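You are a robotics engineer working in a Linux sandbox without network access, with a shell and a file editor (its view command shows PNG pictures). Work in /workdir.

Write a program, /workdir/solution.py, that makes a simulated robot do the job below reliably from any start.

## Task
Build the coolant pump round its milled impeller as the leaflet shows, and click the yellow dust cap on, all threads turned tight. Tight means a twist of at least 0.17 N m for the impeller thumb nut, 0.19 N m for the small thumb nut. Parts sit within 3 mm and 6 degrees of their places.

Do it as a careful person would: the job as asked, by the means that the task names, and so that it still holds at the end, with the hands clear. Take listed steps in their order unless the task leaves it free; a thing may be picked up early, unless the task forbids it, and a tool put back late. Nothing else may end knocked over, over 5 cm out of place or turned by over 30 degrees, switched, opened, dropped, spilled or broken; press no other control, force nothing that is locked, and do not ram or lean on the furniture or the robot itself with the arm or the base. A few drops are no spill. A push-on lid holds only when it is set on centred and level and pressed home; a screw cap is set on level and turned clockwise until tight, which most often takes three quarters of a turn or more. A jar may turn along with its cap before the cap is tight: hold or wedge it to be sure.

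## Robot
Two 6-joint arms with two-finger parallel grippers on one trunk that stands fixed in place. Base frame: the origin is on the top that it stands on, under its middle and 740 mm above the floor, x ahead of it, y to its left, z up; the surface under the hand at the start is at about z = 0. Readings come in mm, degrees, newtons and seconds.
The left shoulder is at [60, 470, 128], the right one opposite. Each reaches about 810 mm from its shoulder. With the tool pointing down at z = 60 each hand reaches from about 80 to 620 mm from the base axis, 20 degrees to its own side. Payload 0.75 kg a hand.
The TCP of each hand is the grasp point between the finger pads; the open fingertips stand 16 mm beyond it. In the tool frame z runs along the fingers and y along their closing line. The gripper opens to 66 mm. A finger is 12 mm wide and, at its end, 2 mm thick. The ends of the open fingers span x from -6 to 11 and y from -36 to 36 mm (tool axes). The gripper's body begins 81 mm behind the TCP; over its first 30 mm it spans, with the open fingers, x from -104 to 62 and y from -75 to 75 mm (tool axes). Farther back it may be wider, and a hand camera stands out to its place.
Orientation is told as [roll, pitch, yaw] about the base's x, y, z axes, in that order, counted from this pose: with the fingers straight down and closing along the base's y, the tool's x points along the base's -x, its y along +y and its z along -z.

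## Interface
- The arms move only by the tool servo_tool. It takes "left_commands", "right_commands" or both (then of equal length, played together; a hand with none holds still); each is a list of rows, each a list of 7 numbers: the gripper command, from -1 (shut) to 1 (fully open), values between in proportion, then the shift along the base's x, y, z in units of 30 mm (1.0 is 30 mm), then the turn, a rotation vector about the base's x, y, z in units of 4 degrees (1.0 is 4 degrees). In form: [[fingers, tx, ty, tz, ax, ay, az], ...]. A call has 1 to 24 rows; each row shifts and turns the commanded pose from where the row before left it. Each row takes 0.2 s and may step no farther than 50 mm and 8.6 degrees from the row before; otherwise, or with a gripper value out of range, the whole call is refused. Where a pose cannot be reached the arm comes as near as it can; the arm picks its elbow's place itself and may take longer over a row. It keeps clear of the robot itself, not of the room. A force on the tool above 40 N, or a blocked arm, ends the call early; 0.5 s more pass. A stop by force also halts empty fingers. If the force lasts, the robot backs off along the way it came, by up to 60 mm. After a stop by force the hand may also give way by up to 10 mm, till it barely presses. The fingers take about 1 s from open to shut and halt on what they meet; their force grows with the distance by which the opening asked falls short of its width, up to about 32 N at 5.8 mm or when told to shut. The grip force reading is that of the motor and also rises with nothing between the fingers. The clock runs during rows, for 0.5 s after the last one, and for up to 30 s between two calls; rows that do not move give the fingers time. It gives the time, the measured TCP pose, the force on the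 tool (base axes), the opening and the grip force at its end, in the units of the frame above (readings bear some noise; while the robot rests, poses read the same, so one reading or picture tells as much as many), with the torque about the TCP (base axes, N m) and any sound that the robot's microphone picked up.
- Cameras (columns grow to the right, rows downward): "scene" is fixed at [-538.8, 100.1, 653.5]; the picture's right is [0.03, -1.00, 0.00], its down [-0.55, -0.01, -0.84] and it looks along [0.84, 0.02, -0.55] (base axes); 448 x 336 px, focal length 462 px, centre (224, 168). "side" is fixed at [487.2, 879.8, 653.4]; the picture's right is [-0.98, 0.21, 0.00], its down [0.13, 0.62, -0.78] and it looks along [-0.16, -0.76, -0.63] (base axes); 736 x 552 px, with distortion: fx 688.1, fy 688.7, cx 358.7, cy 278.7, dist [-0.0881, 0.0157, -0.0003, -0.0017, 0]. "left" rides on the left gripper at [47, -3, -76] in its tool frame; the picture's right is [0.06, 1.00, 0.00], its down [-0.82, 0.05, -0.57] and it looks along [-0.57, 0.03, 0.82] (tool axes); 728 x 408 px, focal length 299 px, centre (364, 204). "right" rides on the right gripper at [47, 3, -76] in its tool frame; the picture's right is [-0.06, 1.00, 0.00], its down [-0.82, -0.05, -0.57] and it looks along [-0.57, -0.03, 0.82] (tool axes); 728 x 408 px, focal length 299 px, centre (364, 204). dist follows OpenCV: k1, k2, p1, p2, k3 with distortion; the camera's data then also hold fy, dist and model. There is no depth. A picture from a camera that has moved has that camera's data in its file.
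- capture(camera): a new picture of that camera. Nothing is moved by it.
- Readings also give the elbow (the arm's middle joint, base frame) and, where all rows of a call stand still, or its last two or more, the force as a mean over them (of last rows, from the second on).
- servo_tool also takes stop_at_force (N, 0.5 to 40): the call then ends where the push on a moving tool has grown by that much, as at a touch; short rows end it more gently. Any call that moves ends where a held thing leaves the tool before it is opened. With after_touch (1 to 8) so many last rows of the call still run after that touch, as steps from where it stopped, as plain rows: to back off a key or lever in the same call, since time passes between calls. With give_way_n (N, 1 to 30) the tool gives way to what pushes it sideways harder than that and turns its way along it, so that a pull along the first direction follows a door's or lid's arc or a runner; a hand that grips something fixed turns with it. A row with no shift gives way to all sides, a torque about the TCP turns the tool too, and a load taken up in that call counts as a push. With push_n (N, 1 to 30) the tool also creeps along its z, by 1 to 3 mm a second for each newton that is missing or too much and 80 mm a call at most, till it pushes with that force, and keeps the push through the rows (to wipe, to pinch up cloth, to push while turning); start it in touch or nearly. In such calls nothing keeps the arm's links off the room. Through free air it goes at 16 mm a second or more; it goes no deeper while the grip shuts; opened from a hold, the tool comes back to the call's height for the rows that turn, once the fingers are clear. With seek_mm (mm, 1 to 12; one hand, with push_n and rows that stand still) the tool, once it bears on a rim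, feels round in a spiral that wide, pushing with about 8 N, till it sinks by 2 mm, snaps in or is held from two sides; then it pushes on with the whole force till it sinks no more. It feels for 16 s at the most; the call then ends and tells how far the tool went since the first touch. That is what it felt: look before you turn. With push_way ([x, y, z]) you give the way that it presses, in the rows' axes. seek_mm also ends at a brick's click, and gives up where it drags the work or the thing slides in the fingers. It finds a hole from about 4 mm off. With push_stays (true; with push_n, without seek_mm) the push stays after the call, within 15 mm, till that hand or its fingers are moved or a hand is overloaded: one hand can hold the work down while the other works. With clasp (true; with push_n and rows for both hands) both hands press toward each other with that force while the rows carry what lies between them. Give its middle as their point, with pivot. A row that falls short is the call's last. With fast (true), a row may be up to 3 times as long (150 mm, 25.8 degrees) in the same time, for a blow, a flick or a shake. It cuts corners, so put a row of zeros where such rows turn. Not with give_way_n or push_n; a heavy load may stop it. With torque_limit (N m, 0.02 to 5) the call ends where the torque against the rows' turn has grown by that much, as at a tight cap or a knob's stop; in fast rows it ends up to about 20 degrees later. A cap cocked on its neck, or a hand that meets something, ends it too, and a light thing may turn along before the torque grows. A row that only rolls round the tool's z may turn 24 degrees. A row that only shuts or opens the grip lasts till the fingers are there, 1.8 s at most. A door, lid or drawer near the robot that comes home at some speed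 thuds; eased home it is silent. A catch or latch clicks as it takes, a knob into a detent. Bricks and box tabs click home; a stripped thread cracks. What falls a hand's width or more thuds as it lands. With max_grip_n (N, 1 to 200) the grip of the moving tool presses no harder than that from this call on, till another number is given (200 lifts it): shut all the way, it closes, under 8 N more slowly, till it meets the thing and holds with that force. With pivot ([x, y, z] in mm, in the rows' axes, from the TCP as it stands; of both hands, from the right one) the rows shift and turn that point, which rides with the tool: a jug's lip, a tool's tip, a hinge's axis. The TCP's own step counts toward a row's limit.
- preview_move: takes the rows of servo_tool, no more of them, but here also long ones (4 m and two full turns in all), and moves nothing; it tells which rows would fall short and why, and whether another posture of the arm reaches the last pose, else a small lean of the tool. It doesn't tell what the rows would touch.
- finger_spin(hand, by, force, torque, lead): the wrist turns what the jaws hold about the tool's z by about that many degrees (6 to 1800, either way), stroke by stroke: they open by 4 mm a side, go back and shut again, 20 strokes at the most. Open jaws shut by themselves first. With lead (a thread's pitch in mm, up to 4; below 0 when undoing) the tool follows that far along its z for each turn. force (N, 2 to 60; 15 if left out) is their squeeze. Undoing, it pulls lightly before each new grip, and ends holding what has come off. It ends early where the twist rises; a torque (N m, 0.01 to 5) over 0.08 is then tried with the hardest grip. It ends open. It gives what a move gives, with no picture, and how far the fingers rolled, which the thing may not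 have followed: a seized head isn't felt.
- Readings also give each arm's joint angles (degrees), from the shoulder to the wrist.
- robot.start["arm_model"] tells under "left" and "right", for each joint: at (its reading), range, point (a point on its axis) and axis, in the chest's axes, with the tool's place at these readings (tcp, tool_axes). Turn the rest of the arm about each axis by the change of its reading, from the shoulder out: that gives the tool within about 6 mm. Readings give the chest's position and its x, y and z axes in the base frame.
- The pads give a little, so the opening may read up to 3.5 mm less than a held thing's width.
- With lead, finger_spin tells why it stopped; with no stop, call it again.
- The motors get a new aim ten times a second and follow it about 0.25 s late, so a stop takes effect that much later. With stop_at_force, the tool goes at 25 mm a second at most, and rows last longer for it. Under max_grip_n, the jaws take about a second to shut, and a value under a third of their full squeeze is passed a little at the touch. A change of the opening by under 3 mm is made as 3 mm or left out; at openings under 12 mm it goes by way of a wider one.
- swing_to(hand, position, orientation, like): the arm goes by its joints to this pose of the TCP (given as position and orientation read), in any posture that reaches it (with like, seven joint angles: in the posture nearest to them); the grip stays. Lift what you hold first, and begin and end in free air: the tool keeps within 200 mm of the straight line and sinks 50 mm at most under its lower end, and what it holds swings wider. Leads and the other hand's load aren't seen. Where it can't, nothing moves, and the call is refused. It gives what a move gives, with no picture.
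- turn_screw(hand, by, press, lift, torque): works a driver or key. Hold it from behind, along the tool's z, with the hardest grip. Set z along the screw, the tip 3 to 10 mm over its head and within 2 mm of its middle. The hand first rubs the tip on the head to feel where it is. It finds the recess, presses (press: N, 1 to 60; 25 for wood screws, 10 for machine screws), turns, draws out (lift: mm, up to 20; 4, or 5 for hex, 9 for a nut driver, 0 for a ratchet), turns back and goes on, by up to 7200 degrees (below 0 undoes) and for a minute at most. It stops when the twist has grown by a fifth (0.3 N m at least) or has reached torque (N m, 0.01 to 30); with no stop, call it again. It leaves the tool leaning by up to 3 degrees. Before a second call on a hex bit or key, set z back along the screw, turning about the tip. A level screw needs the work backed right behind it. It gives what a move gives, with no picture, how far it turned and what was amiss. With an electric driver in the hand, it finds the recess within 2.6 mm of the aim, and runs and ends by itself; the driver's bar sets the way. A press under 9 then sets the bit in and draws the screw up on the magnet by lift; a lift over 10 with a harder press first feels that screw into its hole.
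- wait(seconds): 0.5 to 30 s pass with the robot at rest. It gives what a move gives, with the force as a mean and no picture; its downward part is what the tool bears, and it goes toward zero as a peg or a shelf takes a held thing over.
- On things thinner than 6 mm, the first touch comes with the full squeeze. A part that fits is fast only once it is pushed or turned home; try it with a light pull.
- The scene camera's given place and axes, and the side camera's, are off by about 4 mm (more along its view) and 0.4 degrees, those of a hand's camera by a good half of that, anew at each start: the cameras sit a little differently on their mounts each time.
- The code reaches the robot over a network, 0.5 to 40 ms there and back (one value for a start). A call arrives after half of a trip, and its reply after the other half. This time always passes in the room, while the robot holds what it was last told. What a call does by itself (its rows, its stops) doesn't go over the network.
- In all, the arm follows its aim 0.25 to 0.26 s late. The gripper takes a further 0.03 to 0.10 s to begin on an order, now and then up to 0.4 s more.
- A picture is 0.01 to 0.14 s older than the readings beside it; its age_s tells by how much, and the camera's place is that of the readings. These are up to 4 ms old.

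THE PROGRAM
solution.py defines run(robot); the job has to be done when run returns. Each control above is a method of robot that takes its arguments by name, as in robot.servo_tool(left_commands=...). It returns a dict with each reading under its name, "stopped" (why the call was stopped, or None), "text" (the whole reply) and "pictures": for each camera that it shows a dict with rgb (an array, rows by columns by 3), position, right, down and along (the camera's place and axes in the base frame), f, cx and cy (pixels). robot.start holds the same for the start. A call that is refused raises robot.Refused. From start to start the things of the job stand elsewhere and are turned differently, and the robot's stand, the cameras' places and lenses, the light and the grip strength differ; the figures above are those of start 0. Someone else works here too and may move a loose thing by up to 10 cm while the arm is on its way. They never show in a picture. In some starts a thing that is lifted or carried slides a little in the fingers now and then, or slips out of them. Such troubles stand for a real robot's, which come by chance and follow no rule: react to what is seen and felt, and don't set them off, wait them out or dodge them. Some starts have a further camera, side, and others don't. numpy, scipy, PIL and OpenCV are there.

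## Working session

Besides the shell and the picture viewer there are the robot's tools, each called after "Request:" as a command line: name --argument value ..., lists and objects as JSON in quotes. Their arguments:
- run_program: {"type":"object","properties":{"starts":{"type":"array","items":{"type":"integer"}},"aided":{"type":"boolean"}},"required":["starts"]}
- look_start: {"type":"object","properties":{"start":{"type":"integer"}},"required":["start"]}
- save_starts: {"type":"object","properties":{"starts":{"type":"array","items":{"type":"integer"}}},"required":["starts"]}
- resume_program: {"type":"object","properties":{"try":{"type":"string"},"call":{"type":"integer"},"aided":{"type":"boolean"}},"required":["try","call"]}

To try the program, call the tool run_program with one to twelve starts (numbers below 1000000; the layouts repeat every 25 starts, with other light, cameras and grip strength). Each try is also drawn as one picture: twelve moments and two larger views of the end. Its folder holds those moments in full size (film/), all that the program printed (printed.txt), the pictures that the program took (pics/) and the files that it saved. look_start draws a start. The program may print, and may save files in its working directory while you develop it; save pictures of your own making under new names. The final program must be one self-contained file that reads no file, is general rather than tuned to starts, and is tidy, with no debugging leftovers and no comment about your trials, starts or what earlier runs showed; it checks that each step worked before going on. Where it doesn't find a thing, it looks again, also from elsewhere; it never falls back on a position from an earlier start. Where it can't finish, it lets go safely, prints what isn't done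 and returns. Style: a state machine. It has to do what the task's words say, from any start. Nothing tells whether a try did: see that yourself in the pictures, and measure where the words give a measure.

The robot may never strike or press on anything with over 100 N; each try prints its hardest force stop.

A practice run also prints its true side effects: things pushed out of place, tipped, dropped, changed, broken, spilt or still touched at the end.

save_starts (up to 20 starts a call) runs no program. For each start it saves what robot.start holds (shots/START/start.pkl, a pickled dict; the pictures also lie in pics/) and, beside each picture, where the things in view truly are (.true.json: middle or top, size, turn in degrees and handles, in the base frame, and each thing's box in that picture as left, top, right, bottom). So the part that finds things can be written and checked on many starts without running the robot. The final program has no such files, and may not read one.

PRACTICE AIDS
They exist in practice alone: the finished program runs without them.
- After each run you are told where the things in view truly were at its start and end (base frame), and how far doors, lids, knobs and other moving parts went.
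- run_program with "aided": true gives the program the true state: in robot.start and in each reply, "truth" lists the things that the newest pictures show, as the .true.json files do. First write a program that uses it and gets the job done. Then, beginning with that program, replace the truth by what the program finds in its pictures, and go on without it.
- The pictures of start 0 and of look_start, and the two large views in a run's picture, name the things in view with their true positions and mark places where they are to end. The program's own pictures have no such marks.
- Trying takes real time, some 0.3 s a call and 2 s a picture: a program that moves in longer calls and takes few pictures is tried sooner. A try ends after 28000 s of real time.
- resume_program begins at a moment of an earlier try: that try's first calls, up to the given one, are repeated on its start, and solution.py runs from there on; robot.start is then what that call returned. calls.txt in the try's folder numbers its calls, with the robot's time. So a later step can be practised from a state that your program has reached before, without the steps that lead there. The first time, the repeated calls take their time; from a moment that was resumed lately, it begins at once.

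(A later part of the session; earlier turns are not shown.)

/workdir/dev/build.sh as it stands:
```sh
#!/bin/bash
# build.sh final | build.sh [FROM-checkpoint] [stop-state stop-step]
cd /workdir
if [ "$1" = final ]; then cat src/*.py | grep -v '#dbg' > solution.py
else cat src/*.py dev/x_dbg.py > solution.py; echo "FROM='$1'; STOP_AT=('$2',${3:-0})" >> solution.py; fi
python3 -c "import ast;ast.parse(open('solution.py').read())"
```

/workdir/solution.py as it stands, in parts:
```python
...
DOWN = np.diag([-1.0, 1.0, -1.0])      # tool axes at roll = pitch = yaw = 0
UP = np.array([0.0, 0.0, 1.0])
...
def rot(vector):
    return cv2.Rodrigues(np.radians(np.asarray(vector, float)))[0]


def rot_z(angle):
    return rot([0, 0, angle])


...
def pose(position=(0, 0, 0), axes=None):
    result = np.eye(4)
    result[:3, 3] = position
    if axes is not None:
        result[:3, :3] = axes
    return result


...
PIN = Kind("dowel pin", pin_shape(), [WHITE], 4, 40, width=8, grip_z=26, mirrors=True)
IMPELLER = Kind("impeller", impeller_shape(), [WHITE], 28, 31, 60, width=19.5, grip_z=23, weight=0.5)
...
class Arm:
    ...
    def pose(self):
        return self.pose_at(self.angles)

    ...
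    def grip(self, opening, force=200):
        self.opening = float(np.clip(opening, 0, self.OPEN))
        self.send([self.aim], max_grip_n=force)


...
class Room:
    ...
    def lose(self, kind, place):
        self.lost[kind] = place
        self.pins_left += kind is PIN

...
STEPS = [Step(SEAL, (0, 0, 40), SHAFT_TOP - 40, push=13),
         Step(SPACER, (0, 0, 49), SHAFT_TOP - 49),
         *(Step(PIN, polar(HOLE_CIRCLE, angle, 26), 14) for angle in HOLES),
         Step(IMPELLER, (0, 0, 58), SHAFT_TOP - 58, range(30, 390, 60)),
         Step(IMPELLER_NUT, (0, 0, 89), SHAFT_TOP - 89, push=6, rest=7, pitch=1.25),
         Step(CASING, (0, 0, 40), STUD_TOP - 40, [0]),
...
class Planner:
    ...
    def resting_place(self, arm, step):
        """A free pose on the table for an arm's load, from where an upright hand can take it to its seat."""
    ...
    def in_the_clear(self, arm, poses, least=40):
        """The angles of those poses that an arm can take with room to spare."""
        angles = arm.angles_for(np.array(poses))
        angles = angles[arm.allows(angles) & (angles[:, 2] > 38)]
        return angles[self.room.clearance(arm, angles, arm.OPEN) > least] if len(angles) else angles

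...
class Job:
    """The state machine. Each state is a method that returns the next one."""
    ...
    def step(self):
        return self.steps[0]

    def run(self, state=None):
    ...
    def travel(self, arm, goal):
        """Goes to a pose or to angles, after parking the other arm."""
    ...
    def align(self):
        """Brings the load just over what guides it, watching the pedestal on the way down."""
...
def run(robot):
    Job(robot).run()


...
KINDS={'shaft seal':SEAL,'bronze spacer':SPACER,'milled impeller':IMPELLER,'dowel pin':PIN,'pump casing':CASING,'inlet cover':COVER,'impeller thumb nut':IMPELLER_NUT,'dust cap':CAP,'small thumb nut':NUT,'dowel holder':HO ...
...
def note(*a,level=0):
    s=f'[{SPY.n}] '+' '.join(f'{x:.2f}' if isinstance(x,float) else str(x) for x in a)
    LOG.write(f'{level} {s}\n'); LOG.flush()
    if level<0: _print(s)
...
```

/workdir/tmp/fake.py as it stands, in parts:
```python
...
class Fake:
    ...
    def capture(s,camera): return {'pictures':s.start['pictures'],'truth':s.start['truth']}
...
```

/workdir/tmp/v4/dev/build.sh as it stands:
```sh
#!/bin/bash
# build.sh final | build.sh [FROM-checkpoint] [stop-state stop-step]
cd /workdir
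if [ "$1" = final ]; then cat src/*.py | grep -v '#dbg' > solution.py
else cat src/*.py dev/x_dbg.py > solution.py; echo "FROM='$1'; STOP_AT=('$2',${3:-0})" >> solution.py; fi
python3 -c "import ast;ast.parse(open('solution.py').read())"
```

View /workdir/runs/036_start409/film.png

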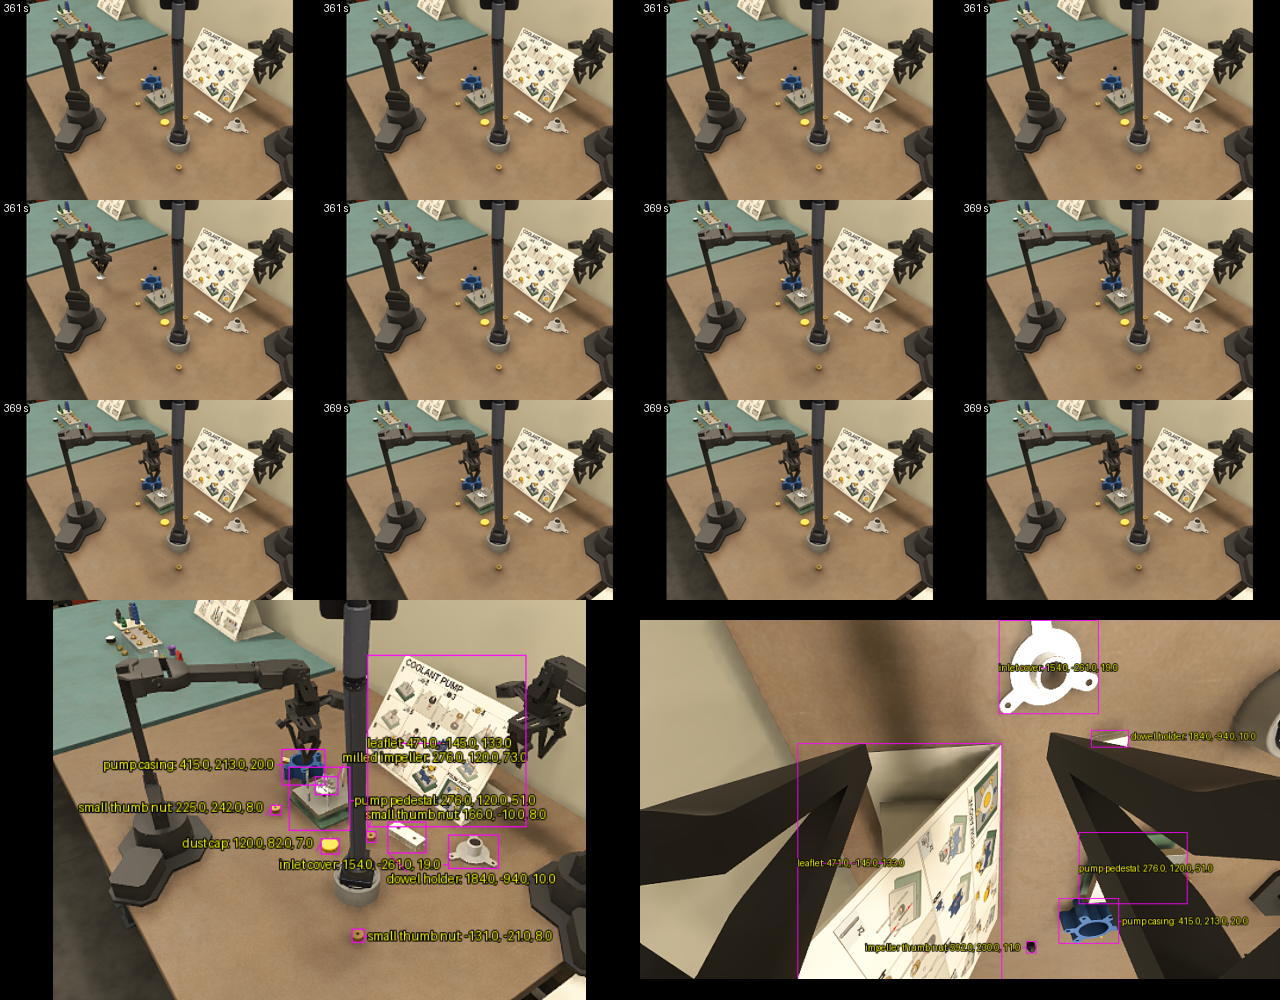

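```bash
cd /workdir; ls runs/035_start409/ck_*;  dev/build.sh /workdir/runs/035_start409/ck_396.pkl next_step 5; cat >> solution.py <<'E'
NOSIDE=True
def experiment(job): job.run(job.approach)
E
```

```text
runs/035_start409/ck_371.pkl
runs/035_start409/ck_374.pkl
runs/035_start409/ck_396.pkl
runs/035_start409/ck_411.pkl
runs/035_start409/ck_426.pkl
```

Request:
resume_program --try "035_start409" --call 396 --aided true

```text
start 409: the program ran to its end; ended at 450 s after 56 calls; force stops 0; side effects: none; picture: runs/037_start409/film.png
truly, at the start (base frame, mm): shaft seal middle [502.0, 465.0, 5.0], turned 77.0 degrees; bronze spacer middle [264.0, 401.0, 5.0], turned -66.0 degrees; milled impeller middle [365.0, 480.0, 16.0], turned -174.0 degrees; dowel pin middle [198.0, -75.0, 24.0], turned -126.0 degrees; dowel pin middle [169.0, -115.0, 24.0], turned -126.0 degrees; pump casing middle [415.0, 213.0, 20.0], turned 47.0 degrees; inlet cover middle [154.0, -261.0, 19.0], turned 146.0 degrees; impeller thumb nut middle [592.0, 230.0, 11.0], turned -113.0 degrees; dust cap middle [120.0, 82.0, 7.0], turned -142.0 degrees; small thumb nut middle [225.0, 242.0, 8.0], turned 62.0 degrees; small thumb nut middle [166.0, -10.0, 8.0], turned 27.0 degrees; small thumb nut middle [-131.0, -21.0, 8.0], turned -32.0 degrees; leaflet middle [471.0, -145.0, 133.0], turned -136.0 degrees; dowel holder middle [184.0, -95.0, 10.0], turned -126.0 degrees; pump pedestal middle [276.0, 120.0, 51.0], turned -135.0 degrees
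truly, at the end (base frame, mm): milled impeller middle [276.0, 120.0, 73.0], turned -135.0 degrees; dowel pin middle [326.0, 134.0, 46.0], turned -106.0 degrees; pump casing middle [415.0, 214.0, 20.0], turned 47.0 degrees; inlet cover middle [154.0, -261.0, 19.0], turned 146.0 degrees; impeller thumb nut middle [592.0, 230.0, 11.0], turned -113.0 degrees; dust cap middle [120.0, 82.0, 7.0], turned -142.0 degrees; small thumb nut middle [225.0, 242.0, 8.0], turned 62.0 degrees; small thumb nut middle [166.0, -10.0, 8.0], turned 27.0 degrees; small thumb nut middle [-131.0, -21.0, 8.0], turned -32.0 degrees; pump pedestal middle [276.0, 120.0, 51.0], turned -135.0 degrees; dowel holder middle [184.0, -94.0, 10.0], turned -126.0 degrees; leaflet middle [471.0, -145.0, 133.0], turned -136.0 degrees
calls 452 cpu 11
```

```bash
cd /workdir; W=200 dev/lg $(ls runs | tail -1) 1 | head -80
```

```text
[396] == approach impeller t=391
[396]  plan left lean 10 direct False cost 247 [ -39.   -16.3  148.1   -8.2   34.5 -166.3] [232.  318.   -1.4]
[399]   sees small-nut 216,248 0.76/1.7
[399] == find impeller t=0
[399] == search impeller t=0
[406]   sees casing-casing 406,220 0.81/0.7, dust-cap 114,85 0.89/1.1, small-nut 215,247 0.75/1.0, small-nut 161,-5 0.72/0.9, impeller-impeller 433,146 0.58/0.7, impeller-nut 583,241 0.61/0.6
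[406] == find impeller t=0
[406] == approach impeller t=0
[406]  plan left lean 0 direct True cost 5 [-40.5  33.9  76.3  -4.6  65.7   5.1] [433.1 145.7  -1. ]
[409]   sees impeller-impeller 433,147 0.83/1.7, impeller-nut 583,242 0.67/1.5
[409]  plan left lean 0 direct True cost 5 [-40.8  33.4  77.2  -4.6  65.4  52.9] [432.7 146.7  -0.5]
[412]   sees impeller-impeller 433,146 0.84/1.7
[412]  plan left lean 0 direct True cost 2 [-40.7  33.5  76.9  -4.6  65.5  52.8] [433.5 146.3  -0.8]
[413] == pick impeller t=0
[417]   spot share 0.80 [-0.1  0.1  0.2 -0.1  0.  -0.6]
[421]   at grasp [-0.   0.3 -0.1  0.3  0.2 -0.6]
[423]   load share 0.81 [ 0.2  0.2 -0.  -0.2  0.   0.1] w 18.20
[426]   load share 0.58 [-0.  -0.  -0.1  0.  -0.1 -0. ] w 18.20
[426] == align impeller t=0
[426]   overview [59.1 57.1 98.5 75.4 58.8 45.5 75.3 48.3]
[429]   load share 0.59 [-0.  -0.1 -0.1 -0.   0.1  0. ] w 18.20
[429]   pedestal True share 0.81 n 64 [ 0.1 -0.4  0.  -0.2 -0.1  0.1]
[434]   pedestal True share 0.77 n 72 [ 0.  -0.3 -0.3 -0.1  0.  -0.1]
[436]   load share 0.66 [ 0.   0.   0.   0.  -0.   0.1] w 18.20
[438]   off 2 [-0.2 -0.3  0.3] [-0.5 -0.4  0.1]
[438] == insert impeller t=0
[448]   lower 3.00 [-0.2 -0.2 -0.4] [2.3, -4.2, 12.7]
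[448] == release impeller t=447
[451] == check impeller t=450
[452]   pedestal True share 0.73 n 107 [-0.2 -0.1  0.2 -0.1 -0.  -0. ]
[452]  CHECK impeller share 0.59 n 65 [-0.1  0.2 -0.3  0.  -0.  -0.2] seat 0.59 others 0.39
[452]    truth milled impeller [ 0.  0. 73.] [58.0, 89.0] tilt 0 ped [276.0, 120.0] -135.00
[452] == next_step impeller thumb nut t=0
```

```bash
cd /workdir; cat > tmp/x_tip.py <<'E'

def experiment(job):
    job.steps=[s for s in STEPS if s.kind is IMPELLER]
    st=dict(n=0,done=False); align=job.align
    def tipper():
        arm=job.arm
        if st['done'] or st['n']>3: return align()
        st['n']+=1
        place=job.planner.resting_place(arm,job.step)[:3,3]
        poses=[pose(place+UP*z,rot_z(t)@DOWN@rot([0,l,0])) for z in (90,110) for l in (75,-75,65,-65) for t in range(0,360,15)]
        c=job.planner.in_the_clear(arm,poses,15)
        job.travel(arm,c[0]); arm.load=None; arm.grip(66); arm.grip(0); job.robot.wait(seconds=1); job.robot.capture(camera='side'); job.robot.capture(camera='scene')
        t=[t for t in SPY.truth if KINDS.get(t['name']) is IMPELLER]; note('DROP FELL',[(x['centre'],x['tilt']) for x in t])
        st['done']=bool(t) and t[0]['tilt']>100
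        job.room.lose(IMPELLER,arm.pose[:3,3]); job.seat=None; job.tries.clear(); arm.grip(66)
        return job.recover
    job.align=tipper
    job.run()
E
dev/build.sh; cat tmp/x_tip.py >> solution.py
```

```text
(no output)
```

Request:
run_program --starts '[0,4,14,16]' --aided true

```text
start 0: the program ran to its end; ended at 0 s after 0 calls; force stops 0; side effects: none; picture: runs/038_start0/film.png
truly, at the start (base frame, mm): shaft seal middle [609.0, 191.0, 5.0], turned 0.0 degrees; bronze spacer middle [145.0, 35.0, 5.0], turned -26.0 degrees; milled impeller middle [306.0, 442.0, 16.0], turned -29.0 degrees; dowel pin middle [172.0, -135.0, 24.0], turned -101.0 degrees; dowel pin middle [162.0, -184.0, 24.0], turned -101.0 degrees; pump casing middle [511.0, 108.0, 20.0], turned -141.0 degrees; inlet cover middle [289.0, -71.0, 19.0], turned -121.0 degrees; impeller thumb nut middle [406.0, 254.0, 11.0], turned -31.0 degrees; dust cap middle [64.0, -91.0, 7.0], turned 64.0 degrees; small thumb nut middle [72.0, 71.0, 8.0], turned 156.0 degrees; small thumb nut middle [150.0, 179.0, 8.0], turned -86.0 degrees; small thumb nut middle [51.0, 225.0, 8.0], turned 68.0 degrees; pump pedestal middle [276.0, 120.0, 51.0], turned -135.0 degrees; leaflet middle [548.0, -122.0, 133.0], turned -135.0 degrees; dowel holder middle [167.0, -160.0, 10.0], turned -101.0 degrees
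truly, at the end (base frame, mm): shaft seal middle [609.0, 191.0, 5.0], turned 0.0 degrees; bronze spacer middle [145.0, 35.0, 5.0], turned -26.0 degrees; milled impeller middle [306.0, 442.0, 16.0], turned -29.0 degrees; dowel pin middle [172.0, -135.0, 24.0], turned -101.0 degrees; dowel pin middle [162.0, -184.0, 24.0], turned -101.0 degrees; pump casing middle [511.0, 108.0, 20.0], turned -141.0 degrees; inlet cover middle [289.0, -71.0, 19.0], turned -121.0 degrees; impeller thumb nut middle [406.0, 254.0, 11.0], turned -31.0 degrees; dust cap middle [64.0, -91.0, 7.0], turned 64.0 degrees; small thumb nut middle [72.0, 71.0, 8.0], turned 156.0 degrees; small thumb nut middle [150.0, 179.0, 8.0], turned -86.0 degrees; small thumb nut middle [51.0, 225.0, 8.0], turned 68.0 degrees; pump pedestal middle [276.0, 120.0, 51.0], turned -135.0 degrees; leaflet middle [548.0, -122.0, 133.0], turned -135.0 degrees; dowel holder middle [167.0, -160.0, 10.0], turned -101.0 degrees
[0] Traceback (most recent call last):
  File "solution.py", line 2191, in run
    else: experiment(Job(SPY)) if 'experiment' in globals() else Job(SPY).run()
          ~~~~~~~~~~^^^^^^^^^^
  File "solution.py", line 2214, in experiment
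    job.run()
    ~~~~~~~^^
  File "solution.py", line 1601, in run
    note_state(self, state)  #dbg
    ~~~~~~~~~~^^^^^^^^^^^^^
  File "solution.py", line 2179, in note_state
    with open(f'ck_{SPY.n}.pkl','wb') as f: _P(f).dump((SPY.n,SPY.truth,job,name))
                                            ~~~~~~~~~~^^^^^^^^^^^^^^^^^^^^^^^^^^^^
AttributeError: Can't get local object 'experiment.<locals>.tipper'

calls 0 cpu 1

start 4: the program ran to its end; ended at 0 s after 0 calls; force stops 0; side effects: none; picture: runs/038_start4/film.png
truly, at the start (base frame, mm): shaft seal middle [69.0, 53.0, 5.0], turned -55.0 degrees; bronze spacer middle [287.0, 258.0, 5.0], turned -63.0 degrees; milled impeller middle [587.0, 138.0, 16.0], turned 118.0 degrees; dowel pin middle [62.0, -79.0, 24.0], turned -140.0 degrees; dowel pin middle [24.0, -111.0, 24.0], turned -140.0 degrees; pump casing middle [447.0, 217.0, 20.0], turned -64.0 degrees; inlet cover middle [210.0, -137.0, 19.0], turned 117.0 degrees; impeller thumb nut middle [177.0, 265.0, 11.0], turned 73.0 degrees; dust cap middle [75.0, -182.0, 7.0], turned -60.0 degrees; small thumb nut middle [252.0, 189.0, 8.0], turned -114.0 degrees; small thumb nut middle [273.0, -273.0, 8.0], turned 121.0 degrees; small thumb nut middle [122.0, 2.0, 8.0], turned 66.0 degrees; pump pedestal middle [276.0, 49.0, 51.0], turned -135.0 degrees; leaflet middle [572.0, -205.0, 133.0], turned -136.0 degrees; dowel holder middle [43.0, -95.0, 10.0], turned -140.0 degrees
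truly, at the end (base frame, mm): shaft seal middle [69.0, 53.0, 5.0], turned -55.0 degrees; bronze spacer middle [287.0, 258.0, 5.0], turned -63.0 degrees; milled impeller middle [587.0, 138.0, 16.0], turned 118.0 degrees; dowel pin middle [62.0, -79.0, 24.0], turned -140.0 degrees; dowel pin middle [24.0, -111.0, 24.0], turned -140.0 degrees; pump casing middle [447.0, 217.0, 20.0], turned -64.0 degrees; inlet cover middle [210.0, -137.0, 19.0], turned 117.0 degrees; impeller thumb nut middle [177.0, 265.0, 11.0], turned 73.0 degrees; dust cap middle [75.0, -182.0, 7.0], turned -60.0 degrees; small thumb nut middle [252.0, 189.0, 8.0], turned -114.0 degrees; small thumb nut middle [273.0, -273.0, 8.0], turned 121.0 degrees; small thumb nut middle [122.0, 2.0, 8.0], turned 66.0 degrees; pump pedestal middle [276.0, 49.0, 51.0], turned -135.0 degrees; leaflet middle [572.0, -205.0, 133.0], turned -136.0 degrees; dowel holder middle [43.0, -95.0, 10.0], turned -140.0 degrees
[0] Traceback (most recent call last):
  File "solution.py", line 2191, in run
    else: experiment(Job(SPY)) if 'experiment' in globals() else Job(SPY).run()
          ~~~~~~~~~~^^^^^^^^^^
  File "solution.py", line 2214, in experiment
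    job.run()
    ~~~~~~~^^
  File "solution.py", line 1601, in run
    note_state(self, state)  #dbg
    ~~~~~~~~~~^^^^^^^^^^^^^
  File "solution.py", line 2179, in note_state
    with open(f'ck_{SPY.n}.pkl','wb') as f: _P(f).dump((SPY.n,SPY.truth,job,name))
                                            ~~~~~~~~~~^^^^^^^^^^^^^^^^^^^^^^^^^^^^
AttributeError: Can't get local object 'experiment.<locals>.tipper'

calls 0 cpu 1

start 14: the program ran to its end; ended at 0 s after 0 calls; force stops 0; side effects: none; picture: runs/038_start14/film.png
truly, at the start (base frame, mm): shaft seal middle [84.0, 21.0, 5.0], turned 111.0 degrees; bronze spacer middle [107.0, 183.0, 5.0], turned 159.0 degrees; milled impeller middle [330.0, 192.0, 16.0], turned 78.0 degrees; dowel pin middle [7.0, -196.0, 24.0], turned -100.0 degrees; dowel pin middle [-2.0, -245.0, 24.0], turned -100.0 degrees; pump casing middle [436.0, 81.0, 20.0], turned -7.0 degrees; inlet cover middle [181.0, -279.0, 19.0], turned 166.0 degrees; impeller thumb nut middle [332.0, -151.0, 11.0], turned -36.0 degrees; dust cap middle [59.0, -332.0, 7.0], turned 148.0 degrees; small thumb nut middle [236.0, 247.0, 8.0], turned 94.0 degrees; small thumb nut middle [-89.0, -153.0, 8.0], turned -49.0 degrees; small thumb nut middle [-106.0, -360.0, 8.0], turned 151.0 degrees; pump pedestal middle [205.0, -21.0, 51.0], turned -135.0 degrees; leaflet middle [573.0, -198.0, 133.0], turned -135.0 degrees; dowel holder middle [2.0, -220.0, 10.0], turned -100.0 degrees
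truly, at the end (base frame, mm): shaft seal middle [84.0, 21.0, 5.0], turned 111.0 degrees; bronze spacer middle [107.0, 183.0, 5.0], turned 159.0 degrees; milled impeller middle [330.0, 192.0, 16.0], turned 78.0 degrees; dowel pin middle [7.0, -196.0, 24.0], turned -100.0 degrees; dowel pin middle [-2.0, -245.0, 24.0], turned -100.0 degrees; pump casing middle [436.0, 81.0, 20.0], turned -7.0 degrees; inlet cover middle [181.0, -279.0, 19.0], turned 166.0 degrees; impeller thumb nut middle [332.0, -151.0, 11.0], turned -36.0 degrees; dust cap middle [59.0, -332.0, 7.0], turned 148.0 degrees; small thumb nut middle [236.0, 247.0, 8.0], turned 94.0 degrees; small thumb nut middle [-89.0, -153.0, 8.0], turned -49.0 degrees; small thumb nut middle [-106.0, -360.0, 8.0], turned 151.0 degrees; pump pedestal middle [205.0, -21.0, 51.0], turned -135.0 degrees; leaflet middle [573.0, -198.0, 133.0], turned -135.0 degrees; dowel holder middle [2.0, -220.0, 10.0], turned -100.0 degrees
[0] Traceback (most recent call last):
  File "solution.py", line 2191, in run
    else: experiment(Job(SPY)) if 'experiment' in globals() else Job(SPY).run()
          ~~~~~~~~~~^^^^^^^^^^
  File "solution.py", line 2214, in experiment
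    job.run()
    ~~~~~~~^^
  File "solution.py", line 1601, in run
    note_state(self, state)  #dbg
    ~~~~~~~~~~^^^^^^^^^^^^^
  File "solution.py", line 2179, in note_state
    with open(f'ck_{SPY.n}.pkl','wb') as f: _P(f).dump((SPY.n,SPY.truth,job,name))
                                            ~~~~~~~~~~^^^^^^^^^^^^^^^^^^^^^^^^^^^^
AttributeError: Can't get local object 'experiment.<locals>.tipper'

calls 0 cpu 1

start 16: the program ran to its end; ended at 0 s after 0 calls; force stops 0; side effects: none; picture: runs/038_start16/film.png
truly, at the start (base frame, mm): shaft seal middle [194.0, 32.0, 5.0], turned -166.0 degrees; bronze spacer middle [185.0, 268.0, 5.0], turned 89.0 degrees; milled impeller middle [82.0, 170.0, 16.0], turned 0.0 degrees; dowel pin middle [219.0, -254.0, 24.0], turned -59.0 degrees; dowel pin middle [245.0, -296.0, 24.0], turned -59.0 degrees; pump casing middle [427.0, 337.0, 20.0], turned 101.0 degrees; inlet cover middle [247.0, -102.0, 19.0], turned 75.0 degrees; impeller thumb nut middle [514.0, 439.0, 11.0], turned -42.0 degrees; dust cap middle [381.0, -266.0, 7.0], turned 5.0 degrees; small thumb nut middle [125.0, 52.0, 8.0], turned 178.0 degrees; small thumb nut middle [483.0, 166.0, 8.0], turned 108.0 degrees; small thumb nut middle [411.0, -66.0, 8.0], turned 89.0 degrees; pump pedestal middle [310.0, 80.0, 51.0], turned -90.0 degrees; dowel holder middle [232.0, -275.0, 10.0], turned -59.0 degrees; leaflet middle [691.0, 93.0, 133.0], turned -90.0 degrees
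truly, at the end (base frame, mm): shaft seal middle [194.0, 32.0, 5.0], turned -166.0 degrees; bronze spacer middle [185.0, 268.0, 5.0], turned 89.0 degrees; milled impeller middle [82.0, 170.0, 16.0], turned 0.0 degrees; dowel pin middle [219.0, -254.0, 24.0], turned -59.0 degrees; dowel pin middle [245.0, -296.0, 24.0], turned -59.0 degrees; pump casing middle [427.0, 337.0, 20.0], turned 101.0 degrees; inlet cover middle [247.0, -102.0, 19.0], turned 75.0 degrees; impeller thumb nut middle [514.0, 439.0, 11.0], turned -42.0 degrees; dust cap middle [381.0, -266.0, 7.0], turned 5.0 degrees; small thumb nut middle [125.0, 52.0, 8.0], turned 178.0 degrees; small thumb nut middle [483.0, 166.0, 8.0], turned 108.0 degrees; small thumb nut middle [411.0, -66.0, 8.0], turned 89.0 degrees; pump pedestal middle [310.0, 80.0, 51.0], turned -90.0 degrees; dowel holder middle [232.0, -275.0, 10.0], turned -59.0 degrees; leaflet middle [691.0, 93.0, 133.0], turned -90.0 degrees
[0] Traceback (most recent call last):
  File "solution.py", line 2191, in run
    else: experiment(Job(SPY)) if 'experiment' in globals() else Job(SPY).run()
          ~~~~~~~~~~^^^^^^^^^^
  File "solution.py", line 2214, in experiment
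    job.run()
    ~~~~~~~^^
  File "solution.py", line 1601, in run
    note_state(self, state)  #dbg
    ~~~~~~~~~~^^^^^^^^^^^^^
  File "solution.py", line 2179, in note_state
    with open(f'ck_{SPY.n}.pkl','wb') as f: _P(f).dump((SPY.n,SPY.truth,job,name))
                                            ~~~~~~~~~~^^^^^^^^^^^^^^^^^^^^^^^^^^^^
AttributeError: Can't get local object 'experiment.<locals>.tipper'

calls 0 cpu 1
```

```bash
cd /workdir; cat > tmp/x_tip.py <<'E'

_align=Job.align; ST={}
def align(job):
    arm=job.arm; kind=job.step.kind; st=ST.setdefault(kind.name,dict(n=0,done=False))
    if st['done'] or st['n']>3: return _align(job)
    st['n']+=1
    place=job.planner.resting_place(arm,job.step)[:3,3]
    poses=[pose(place+UP*z,rot_z(t)@DOWN@rot([0,l,0])) for z in (90,110) for l in ((75,-75,65,-65) if kind is not PIN else (20,)) for t in range(0,360,15)]
    c=job.planner.in_the_clear(arm,poses,15)
    job.travel(arm,c[0]); arm.load=None; arm.grip(66); arm.grip(0); job.robot.wait(seconds=1); job.robot.capture(camera='side'); job.robot.capture(camera='scene')
    t=[t for t in SPY.truth if KINDS.get(t['name']) is kind]; note('DROP FELL',[(x['centre'],x['tilt']) for x in t])
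    st['done']=any(x['tilt']>60 for x in t)
    job.room.lose(kind,arm.pose[:3,3]); job.seat=None; job.tries.clear(); arm.grip(66)
    return job.recover
Job.align=align
def experiment(job):
    job.steps=[s for s in STEPS if s.kind in (IMPELLER,PIN)]
    job.run()
E
dev/build.sh; cat tmp/x_tip.py >> solution.py
```

```text
(no output)
```

Request:
run_program --starts '[0,4,14,16]' --aided true

```text
start 0: the program ran to its end; ended at 390 s after 367 calls; force stops 0; side effects: none; picture: runs/039_start0/film.png
truly, at the start (base frame, mm): shaft seal middle [609.0, 191.0, 5.0], turned 0.0 degrees; bronze spacer middle [145.0, 35.0, 5.0], turned -26.0 degrees; milled impeller middle [306.0, 442.0, 16.0], turned -29.0 degrees; dowel pin middle [172.0, -135.0, 24.0], turned -101.0 degrees; dowel pin middle [162.0, -184.0, 24.0], turned -101.0 degrees; pump casing middle [511.0, 108.0, 20.0], turned -141.0 degrees; inlet cover middle [289.0, -71.0, 19.0], turned -121.0 degrees; impeller thumb nut middle [406.0, 254.0, 11.0], turned -31.0 degrees; dust cap middle [64.0, -91.0, 7.0], turned 64.0 degrees; small thumb nut middle [72.0, 71.0, 8.0], turned 156.0 degrees; small thumb nut middle [150.0, 179.0, 8.0], turned -86.0 degrees; small thumb nut middle [51.0, 225.0, 8.0], turned 68.0 degrees; pump pedestal middle [276.0, 120.0, 51.0], turned -135.0 degrees; leaflet middle [548.0, -122.0, 133.0], turned -135.0 degrees; dowel holder middle [167.0, -160.0, 10.0], turned -101.0 degrees
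truly, at the end (base frame, mm): shaft seal middle [609.0, 191.0, 5.0], turned 0.0 degrees; bronze spacer middle [145.0, 35.0, 5.0], turned -26.0 degrees; milled impeller middle [276.0, 120.0, 73.0], turned 105.0 degrees; dowel pin middle [239.0, 157.0, 46.0], turned 13.0 degrees; dowel pin middle [326.0, 134.0, 46.0], turned -57.0 degrees; pump casing middle [511.0, 108.0, 20.0], turned -141.0 degrees; inlet cover middle [289.0, -71.0, 19.0], turned -121.0 degrees; impeller thumb nut middle [406.0, 254.0, 11.0], turned -31.0 degrees; dust cap middle [64.0, -91.0, 7.0], turned 64.0 degrees; small thumb nut middle [72.0, 71.0, 8.0], turned 156.0 degrees; small thumb nut middle [150.0, 179.0, 8.0], turned -86.0 degrees; small thumb nut middle [51.0, 225.0, 8.0], turned 68.0 degrees; dowel holder middle [166.0, -159.0, 10.0], turned -102.0 degrees; pump pedestal middle [276.0, 120.0, 51.0], turned -135.0 degrees; leaflet middle [548.0, -122.0, 133.0], turned -135.0 degrees
[215] Trouble: the impeller has slipped out of the fingers
[367] The pump is built.
calls 367 cpu 50

start 4: the program ran to its end; ended at 245 s after 239 calls; force stops 0; side effects: none; picture: runs/039_start4/film.png
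truly, at the start (base frame, mm): shaft seal middle [69.0, 53.0, 5.0], turned -55.0 degrees; bronze spacer middle [287.0, 258.0, 5.0], turned -63.0 degrees; milled impeller middle [587.0, 138.0, 16.0], turned 118.0 degrees; dowel pin middle [62.0, -79.0, 24.0], turned -140.0 degrees; dowel pin middle [24.0, -111.0, 24.0], turned -140.0 degrees; pump casing middle [447.0, 217.0, 20.0], turned -64.0 degrees; inlet cover middle [210.0, -137.0, 19.0], turned 117.0 degrees; impeller thumb nut middle [177.0, 265.0, 11.0], turned 73.0 degrees; dust cap middle [75.0, -182.0, 7.0], turned -60.0 degrees; small thumb nut middle [252.0, 189.0, 8.0], turned -114.0 degrees; small thumb nut middle [273.0, -273.0, 8.0], turned 121.0 degrees; small thumb nut middle [122.0, 2.0, 8.0], turned 66.0 degrees; pump pedestal middle [276.0, 49.0, 51.0], turned -135.0 degrees; leaflet middle [572.0, -205.0, 133.0], turned -136.0 degrees; dowel holder middle [43.0, -95.0, 10.0], turned -140.0 degrees
truly, at the end (base frame, mm): shaft seal middle [69.0, 53.0, 5.0], turned -55.0 degrees; bronze spacer middle [287.0, 258.0, 5.0], turned -63.0 degrees; milled impeller middle [587.0, 138.0, 16.0], turned 118.0 degrees; dowel pin middle [167.0, 133.0, 20.0], turned -24.0 degrees; dowel pin middle [326.0, 63.0, 46.0], turned -90.0 degrees; pump casing middle [447.0, 217.0, 20.0], turned -64.0 degrees; inlet cover middle [210.0, -137.0, 19.0], turned 117.0 degrees; impeller thumb nut middle [177.0, 265.0, 11.0], turned 73.0 degrees; dust cap middle [75.0, -182.0, 7.0], turned -60.0 degrees; small thumb nut middle [252.0, 189.0, 8.0], turned -114.0 degrees; small thumb nut middle [273.0, -273.0, 8.0], turned 121.0 degrees; small thumb nut middle [122.0, 2.0, 8.0], turned 66.0 degrees; pump pedestal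 middle [276.0, 49.0, 51.0], turned -135.0 degrees; dowel holder middle [43.0, -94.0, 10.0], turned -140.0 degrees; leaflet middle [572.0, -205.0, 133.0], turned -136.0 degrees
[235] Giving up: gripping the dowel pin has failed 10 times
[239] Not done: dowel pin, impeller
calls 239 cpu 40

start 14: the program ran to its end; ended at 432 s after 367 calls; force stops 0; side effects: none; picture: runs/039_start14/film.png
truly, at the start (base frame, mm): shaft seal middle [84.0, 21.0, 5.0], turned 111.0 degrees; bronze spacer middle [107.0, 183.0, 5.0], turned 159.0 degrees; milled impeller middle [330.0, 192.0, 16.0], turned 78.0 degrees; dowel pin middle [7.0, -196.0, 24.0], turned -100.0 degrees; dowel pin middle [-2.0, -245.0, 24.0], turned -100.0 degrees; pump casing middle [436.0, 81.0, 20.0], turned -7.0 degrees; inlet cover middle [181.0, -279.0, 19.0], turned 166.0 degrees; impeller thumb nut middle [332.0, -151.0, 11.0], turned -36.0 degrees; dust cap middle [59.0, -332.0, 7.0], turned 148.0 degrees; small thumb nut middle [236.0, 247.0, 8.0], turned 94.0 degrees; small thumb nut middle [-89.0, -153.0, 8.0], turned -49.0 degrees; small thumb nut middle [-106.0, -360.0, 8.0], turned 151.0 degrees; pump pedestal middle [205.0, -21.0, 51.0], turned -135.0 degrees; leaflet middle [573.0, -198.0, 133.0], turned -135.0 degrees; dowel holder middle [2.0, -220.0, 10.0], turned -100.0 degrees
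truly, at the end (base frame, mm): shaft seal middle [84.0, 21.0, 5.0], turned 111.0 degrees; bronze spacer middle [107.0, 183.0, 5.0], turned 159.0 degrees; milled impeller middle [205.0, -21.0, 73.0], turned 45.0 degrees; dowel pin middle [168.0, 15.0, 46.0], turned -7.0 degrees; dowel pin middle [255.0, -7.0, 46.0], turned -150.0 degrees; pump casing middle [436.0, 81.0, 20.0], turned -7.0 degrees; inlet cover middle [181.0, -279.0, 19.0], turned 166.0 degrees; impeller thumb nut middle [332.0, -151.0, 11.0], turned -36.0 degrees; dust cap middle [59.0, -332.0, 7.0], turned 148.0 degrees; small thumb nut middle [236.0, 247.0, 8.0], turned 94.0 degrees; small thumb nut middle [-89.0, -153.0, 8.0], turned -49.0 degrees; small thumb nut middle [-106.0, -360.0, 8.0], turned 151.0 degrees; dowel holder middle [2.0, -220.0, 10.0], turned -100.0 degrees; pump pedestal middle [205.0, -21.0, 51.0], turned -135.0 degrees; leaflet middle [573.0, -198.0, 133.0], turned -135.0 degrees
[367] The pump is built.
calls 367 cpu 71

start 16: the program ran to its end; ended at 333 s after 301 calls; force stops 0; side effects: none; picture: runs/039_start16/film.png
truly, at the start (base frame, mm): shaft seal middle [194.0, 32.0, 5.0], turned -166.0 degrees; bronze spacer middle [185.0, 268.0, 5.0], turned 89.0 degrees; milled impeller middle [82.0, 170.0, 16.0], turned 0.0 degrees; dowel pin middle [219.0, -254.0, 24.0], turned -59.0 degrees; dowel pin middle [245.0, -296.0, 24.0], turned -59.0 degrees; pump casing middle [427.0, 337.0, 20.0], turned 101.0 degrees; inlet cover middle [247.0, -102.0, 19.0], turned 75.0 degrees; impeller thumb nut middle [514.0, 439.0, 11.0], turned -42.0 degrees; dust cap middle [381.0, -266.0, 7.0], turned 5.0 degrees; small thumb nut middle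 [125.0, 52.0, 8.0], turned 178.0 degrees; small thumb nut middle [483.0, 166.0, 8.0], turned 108.0 degrees; small thumb nut middle [411.0, -66.0, 8.0], turned 89.0 degrees; pump pedestal middle [310.0, 80.0, 51.0], turned -90.0 degrees; dowel holder middle [232.0, -275.0, 10.0], turned -59.0 degrees; leaflet middle [691.0, 93.0, 133.0], turned -90.0 degrees
truly, at the end (base frame, mm): shaft seal middle [194.0, 32.0, 5.0], turned -166.0 degrees; bronze spacer middle [185.0, 268.0, 5.0], turned 89.0 degrees; milled impeller middle [310.0, 80.0, 73.0], turned 149.0 degrees; dowel pin middle [258.0, 80.0, 46.0], turned 135.0 degrees; dowel pin middle [336.0, 125.0, 46.0], turned -41.0 degrees; pump casing middle [427.0, 337.0, 20.0], turned 101.0 degrees; inlet cover middle [247.0, -102.0, 19.0], turned 75.0 degrees; impeller thumb nut middle [514.0, 439.0, 11.0], turned -42.0 degrees; dust cap middle [381.0, -266.0, 7.0], turned 5.0 degrees; small thumb nut middle [125.0, 52.0, 8.0], turned 178.0 degrees; small thumb nut middle [483.0, 166.0, 8.0], turned 108.0 degrees; small thumb nut middle [411.0, -66.0, 8.0], turned 89.0 degrees; dowel holder middle [233.0, -275.0, 10.0], turned -59.0 degrees; pump pedestal middle [310.0, 80.0, 51.0], turned -90.0 degrees
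[301] The pump is built.
calls 301 cpu 49
```

```bash
cd /workdir; W=180 dev/lg 039_start4 1 | sed -n '/set down at/,$p' | head -60; for s in 0 14 16; do echo "== $s"; W=160 dev/lg 039_start$s 0 | grep -E "DROP|set down|wrong|Trouble|plan.*False|SOUND|search"; done
```

```text
[164]   set down at [165.4 134.8  -1.2] tilt 0.05 lean 52.48 [ -98.6   23.9  112.8   47.    76.2 -140.1] 12.10
[167] == approach dowel pin t=182
[167]  plan left lean 0 direct True cost 1 [-71.9   9.5 115.   -1.8  54.9   3.2] [165.4 134.8   0. ]
[170]   sees inlet-cover 218,-130 0.77/0.8, small-nut 119,3 0.78/1.1, small-nut 250,190 0.77/1.5, dowel-pin 164,135,0 0.75/1.4
[170]  plan left lean 0 direct True cost -3 [-72.1   9.5 115.1  -1.8  54.9   3. ] [164.4 134.7   0.2]
[171] == pick dowel pin t=0
[175]   spot share 0.35 [-0.2 -0.2 -0.  -0.5  0.1  0. ]
[175] == approach dowel pin t=0
[175]  plan left lean 0 direct True cost 1 [-72.1   9.5 115.1  -1.8  54.9   3. ] [164.4 134.7   0.2]
[178]   sees inlet-cover 218,-130 0.76/0.8, small-nut 249,190 0.77/1.5, small-nut 119,4 0.76/1.1, dowel-pin 164,135,0 0.74/1.4
[178]  plan left lean 0 direct True cost -3 [-72.1   9.5 115.1  -1.8  54.9   3. ] [164.4 134.9   0. ]
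[179] == pick dowel pin t=0
[183]   spot share 0.34 [-0.1 -0.1 -0.  -0.3  0.1 -0. ]
[183] == approach dowel pin t=0
[183]  plan left lean 0 direct True cost 1 [-72.1   9.5 115.1  -1.8  54.9   3. ] [164.4 134.9   0. ]
[186]   sees inlet-cover 218,-130 0.76/0.8, small-nut 119,4 0.79/1.1, small-nut 250,190 0.77/1.5, dowel-pin 165,135,0 0.77/1.4
[186]  plan left lean 0 direct True cost -3 [-72.    9.6 115.1  -1.8  54.8   3. ] [164.7 134.6  -0.4]
[187] == pick dowel pin t=0
[191]   spot share 0.36 [-0.3  0.1 -0.  -0.1 -0.1 -0. ]
[191] == approach dowel pin t=0
[191]  plan left lean 0 direct True cost 1 [-72.    9.6 115.1  -1.8  54.8   3. ] [164.7 134.6  -0.4]
[194]   sees inlet-cover 218,-130 0.76/0.8, small-nut 119,4 0.79/1.1, small-nut 250,190 0.77/1.5, dowel-pin 164,135,0 0.73/1.4
[194]  plan left lean 0 direct True cost -3 [-72.1   9.5 115.1  -1.8  54.8   3. ] [164.5 134.8  -0.5]
[195] == pick dowel pin t=0
[199]   spot share 0.38 [-0.2 -0.4  0.  -0.1 -0.  -0. ]
[199] == approach dowel pin t=0
[199]  plan left lean 0 direct True cost 1 [-72.1   9.5 115.1  -1.8  54.8   3. ] [164.5 134.8  -0.5]
[202]   sees inlet-cover 218,-130 0.76/0.8, small-nut 119,4 0.78/1.1, small-nut 250,190 0.77/1.5, dowel-pin 165,135,-1 0.76/1.4
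[202]  plan left lean 0 direct True cost -3 [-72.1   9.6 115.1  -1.8  54.8   3. ] [164.6 134.6  -0.6]
[203] == pick dowel pin t=0
[207]   spot share 0.34 [-0.2  0.1 -0.   0.  -0.1 -0. ]
[207] == approach dowel pin t=0
[207]  plan left lean 0 direct True cost 1 [-72.1   9.6 115.1  -1.8  54.8   3. ] [164.6 134.6  -0.6]
[210]   sees inlet-cover 218,-130 0.78/0.8, small-nut 119,4 0.78/1.1, small-nut 250,190 0.77/1.5, dowel-pin 164,135,0 0.77/1.4
[210]  plan left lean 0 direct True cost -3 [-72.1   9.4 115.2  -1.8  54.9   3. ] [164.4 135.1   0.1]
[211] == pick dowel pin t=0
[215]   spot share 0.38 [-0.1 -0.5 -0.  -0.3 -0.1 -0. ]
[215] == approach dowel pin t=0
[215]  plan left lean 0 direct True cost 1 [-72.1   9.4 115.2  -1.8  54.9   3. ] [164.4 135.1   0.1]
[218]   sees inlet-cover 217,-130 0.76/0.8, small-nut 249,190 0.79/1.5, small-nut 119,4 0.78/1.1, dowel-pin 164,135,0 0.75/1.4
[218]  plan left lean 0 direct True cost -3 [-72.1   9.4 115.1  -1.8  54.9   3. ] [164.2 135.1   0.3]
[219] == pick dowel pin t=0
[223]   spot share 0.35 [ 0.2 -0.4 -0.  -0.2 -0.2 -0. ]
[223] == approach dowel pin t=0
[223]  plan left lean 0 direct True cost 1 [-72.1   9.4 115.1  -1.8  54.9   3. ] [164.2 135.1   0.3]
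[226]   sees inlet-cover 218,-130 0.76/0.8, small-nut 119,4 0.78/1.1, small-nut 250,190 0.77/1.5, dowel-pin 165,135,0 0.75/1.4
[226]  plan left lean 0 direct True cost -3 [-72.    9.5 115.1  -1.8  54.9   3. ] [164.7 134.8  -0.3]
[227] == pick dowel pin t=0
[231]   spot share 0.33 [-0.4  0.  -0.  -0.3 -0.2 -0. ]
[231] == approach dowel pin t=0
[231]  plan left lean 0 direct True cost 1 [-72.    9.5 115.1  -1.8  54.9   3. ] [164.7 134.8  -0.3]
[234]   sees inlet-cover 218,-130 0.76/0.8, small-nut 250,190 0.78/1.5, small-nut 119,4 0.78/1.1, dowel-pin 164,135,0 0.75/1.4
[234]  plan left lean 0 direct True cost -3 [-72.1   9.4 115.1  -1.8  54.9   3. ] [164.5 135.    0.3]
[235] == pick dowel pin t=0
[235] Giving up: gripping the dowel pin has failed 10 times
[239] Not done: dowel pin, impeller
== 0
[70] SOUND ['heard: thud']
[74] DROP FELL [([279.0, 247.0, 4.0], 90), ([162.0, -185.0, 24.0], 0)]
[119] == search dowel pin t=0
[123]  plan left lean 40 direct False cost 79 [-31.3  28.  103.6 -19.4  82.3 -21.9] [276.1 245.7  -0.4]
[152]   set down at [420.4 180.   -0.9] tilt 0.07 lean 53.00 [-22.8  51.6  60.1 -37.1 103.  136.9] 9.50
[215] Trouble: the impeller has slipped out of the fingers
[218] == search impeller t=232
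[247] DROP FELL [([141.0, 274.0, 16.0], 0)]
[250] == search impeller t=268
[279] DROP FELL [([114.0, 273.0, 16.0], 0)]
[282] == search impeller t=304
[311] DROP FELL [([126.0, 273.0, 16.0], 0)]
[314] == search impeller t=340
== 14
[56] DROP FELL [([120.0, -150.0, 4.0], 90), ([-2.0, -245.0, 24.0], 0)]
[103] == search dowel pin t=0
[107]  plan right lean 40 direct False cost 73 [ 59.4  21.9 114.4  32.6  72.7  34.2] [ 110.2 -161.7   -0.9]
[116]  plan right lean 40 direct False cost 74 [ 57.5  22.3 113.4  34.1  72.   36.3] [ 122.7 -152.9   -0.2]
[124]  plan right lean 40 direct False cost 74 [ 57.7  22.8 112.7  33.5  72.6  35.9] [ 122.8 -152.5   -0.6]
[132]  plan right lean 40 direct False cost 75 [ 58.9  24.1 110.3  31.5  74.9  34.4] [ 121.9 -151.6   -0.6]
[140]  plan right lean 40 direct False cost 74 [ 57.6  22.4 113.1  33.7  72.5  36.1] [ 122.6 -152.9    0.6]
[169]   set down at [345.1 -73.7  -1. ] tilt 0.23 lean 52.28 [  36.4   47.5   67.8   45.6   91.7 -128.1] 11.50
[244] DROP FELL [([-119.0, 19.0, 17.0], 124)]
[255] == search impeller t=0
[260]  plan left lean 40 direct False cost 149 [-119.5   18.9  115.5   65.    22.6   96.7] [-117.1   17.5   -2.6]
[292]   set down at [-150.5  -16.4    5.5] tilt 19.98 lean 60.16 [-133.1   53.5   64.6   58.4   87.6 -117.4] 8.20
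== 16
[56] DROP FELL [([191.0, -18.0, 4.0], 90), ([245.0, -296.0, 24.0], 0)]
[109] == search dowel pin t=0
[113]  plan right lean 20 direct False cost 112 [64.8 37.  78.3 17.9 73.7 61.2] [191.5 -16.3  -1.1]
[141]   set down at [105.7 -29.2  41.8] tilt 179.54 lean 73.40 [  60.5   50.2   77.1   57.1  101.6 -134. ] 9.90
[212] DROP FELL [([295.0, 243.0, 17.0], 124)]
[215] == search impeller t=238
[220]  plan left lean 40 direct False cost 148 [-22.1   2.9 140.6 -69.8  38.7 -58.8] [293.9 239.3  -1.8]
[247]   set down at [150.7 148.3  17.1] tilt 19.89 lean 68.43 [-103.8   33.4  111.5   50.5   86.9 -151.6] 13.00
```

```bash
cd /workdir; W=180 dev/lg 039_start14 1 | sed -n '/^\[103\] == search/,/set down at/p' | cut -c1-170 | head -60; W=180 dev/lg 039_start16 2 | sed -n '/^\[23[5-9]\]/,/set down at/p' | head -20
```

```text
[103] == search dowel pin t=0
[107]   sees dowel-holder 4,-217 0.87/0.4, inlet-cover 188,-263 0.78/0.4, casing-casing 436,85 0.71/0.3, small-nut -87,-150 0.84/0.4, small-nut -103,-357 0.83/0.4, impell
[107]   sees casing-casing 431,78 0.83/0.6, impeller-impeller 324,186 0.92/0.6, inlet-cover 178,-275 0.79/0.5, dowel-holder -6,-229 0.83/0.4, dowel-pin90 110,-162,-1 0.84
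[107] == find dowel pin t=0
[107] == approach dowel pin t=0
[107]  plan right lean 40 direct False cost 73 [ 59.4  21.9 114.4  32.6  72.7  34.2] [ 110.2 -161.7   -0.9]
[111]   sees dust-cap 60,-332 0.83/1.4, shaft-seal 85,21 0.69/1.5, dowel-pin90 123,-153,0 0.44/1.5
[111]  plan right lean 40 direct False cost 71 [ 57.5  22.3 113.4  34.1  72.   36.3] [ 122.7 -152.9   -0.2]
[112] == pick dowel pin t=0
[116]   spot share 0.33 [ 0.3 -0.2  0.  -0.  -0.  -1. ]
[116] == approach dowel pin t=0
[116]  plan right lean 40 direct False cost 74 [ 57.5  22.3 113.4  34.1  72.   36.3] [ 122.7 -152.9   -0.2]
[119]   sees dust-cap 60,-332 0.83/1.4, shaft-seal 86,21 0.68/1.5, dowel-pin90 123,-153,-1 0.47/1.5
[119]  plan right lean 40 direct False cost 71 [ 57.7  22.8 112.7  33.5  72.6  35.9] [ 122.8 -152.5   -0.6]
[120] == pick dowel pin t=0
[124]   spot share 0.37 [ 1.  -0.1  0.  -0.   0.   1. ]
[124] == approach dowel pin t=0
[124]  plan right lean 40 direct False cost 74 [ 57.7  22.8 112.7  33.5  72.6  35.9] [ 122.8 -152.5   -0.6]
[127]   sees dust-cap 60,-332 0.84/1.4, shaft-seal 86,21 0.68/1.5, dowel-pin90 122,-152,-1 0.47/1.5
[127]  plan right lean 40 direct False cost 72 [ 58.9  24.1 110.3  31.5  74.9  34.4] [ 121.9 -151.6   -0.6]
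[128] == pick dowel pin t=0
[132]   spot share 0.36 [-0.3  0.1 -0.8 -0.  -0.  -0.2]
[132] == approach dowel pin t=0
[132]  plan right lean 40 direct False cost 75 [ 58.9  24.1 110.3  31.5  74.9  34.4] [ 121.9 -151.6   -0.6]
[135]   sees dust-cap 60,-333 0.80/1.4, shaft-seal 85,21 0.67/1.5, dowel-pin90 123,-153,1 0.48/1.5
[135]  plan right lean 40 direct False cost 71 [ 57.6  22.4 113.1  33.7  72.5  36.1] [ 122.6 -152.9    0.6]
[136] == pick dowel pin t=0
[140]   spot share 0.38 [-0.2 -0.6 -0.3 -0.   0.   1.1]
[140] == approach dowel pin t=0
[140]  plan right lean 40 direct False cost 74 [ 57.6  22.4 113.1  33.7  72.5  36.1] [ 122.6 -152.9    0.6]
[143]   sees dust-cap 60,-332 0.85/1.4, shaft-seal 85,21 0.69/1.5, dowel-pin90 122,-153,-1 0.44/1.5
[143]  plan right lean 40 direct False cost 70 [ 58.   22.9 112.5  33.2  72.9  35.6] [ 121.5 -152.7   -0.8]
[144] == pick dowel pin t=0
[148]   spot share 0.40 [-0.4  0.2 -0.4  0.  -0.  -0.3]
[152]   at grasp [ 0.5  0.8 -1.6  0.2  0.1 -0.5]
[154]   load share 0.34 [ 0.2  0.   0.1  0.1 -0.   0. ] w 7.00
[157]   load share 0.61 [ 0.2  0.  -0.  -0.1  0.1 -0. ] w 7.00
[157] == set_down dowel pin t=0
[161]   load share 0.58 [-0.7  0.2  0.3  1.1  2.3 -1.3] w 6.70
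[169]   lower 3.00 [ 0.  0. -1.] [3.0, -0.1, 11.5]
[169]   set down at [345.1 -73.7  -1. ] tilt 0.23 lean 52.28 [  36.4   47.5   67.8   45.6   91.7 -128.1] 11.50
[236]   load share 0.77 [ 0.1 -0.  -0.2 -0.1 -0.2  0. ] w 54.50
[239]   load share 0.57 [ 0. -0.  0. -0.  0.  0.] w 54.50
[239] == set_down impeller t=0
[243]   load share 0.75 [ 0.7  0.1  1.3  0.4  4.5 -0.3] w 54.50
[245]   lower 6.00 [ 0.   0.  17.4] [1.4, 8.1, 4.8]
[246]   lower 6.00 [ 0.   0.  10.7] [1.1, 6.3, 3.5]
[247]   lower 6.00 [0.  0.  7.6] [2.7, 12.3, 13.0]
[247]   set down at [150.7 148.3  17.1] tilt 19.89 lean 68.43 [-103.8   33.4  111.5   50.5   86.9 -151.6] 13.00
```

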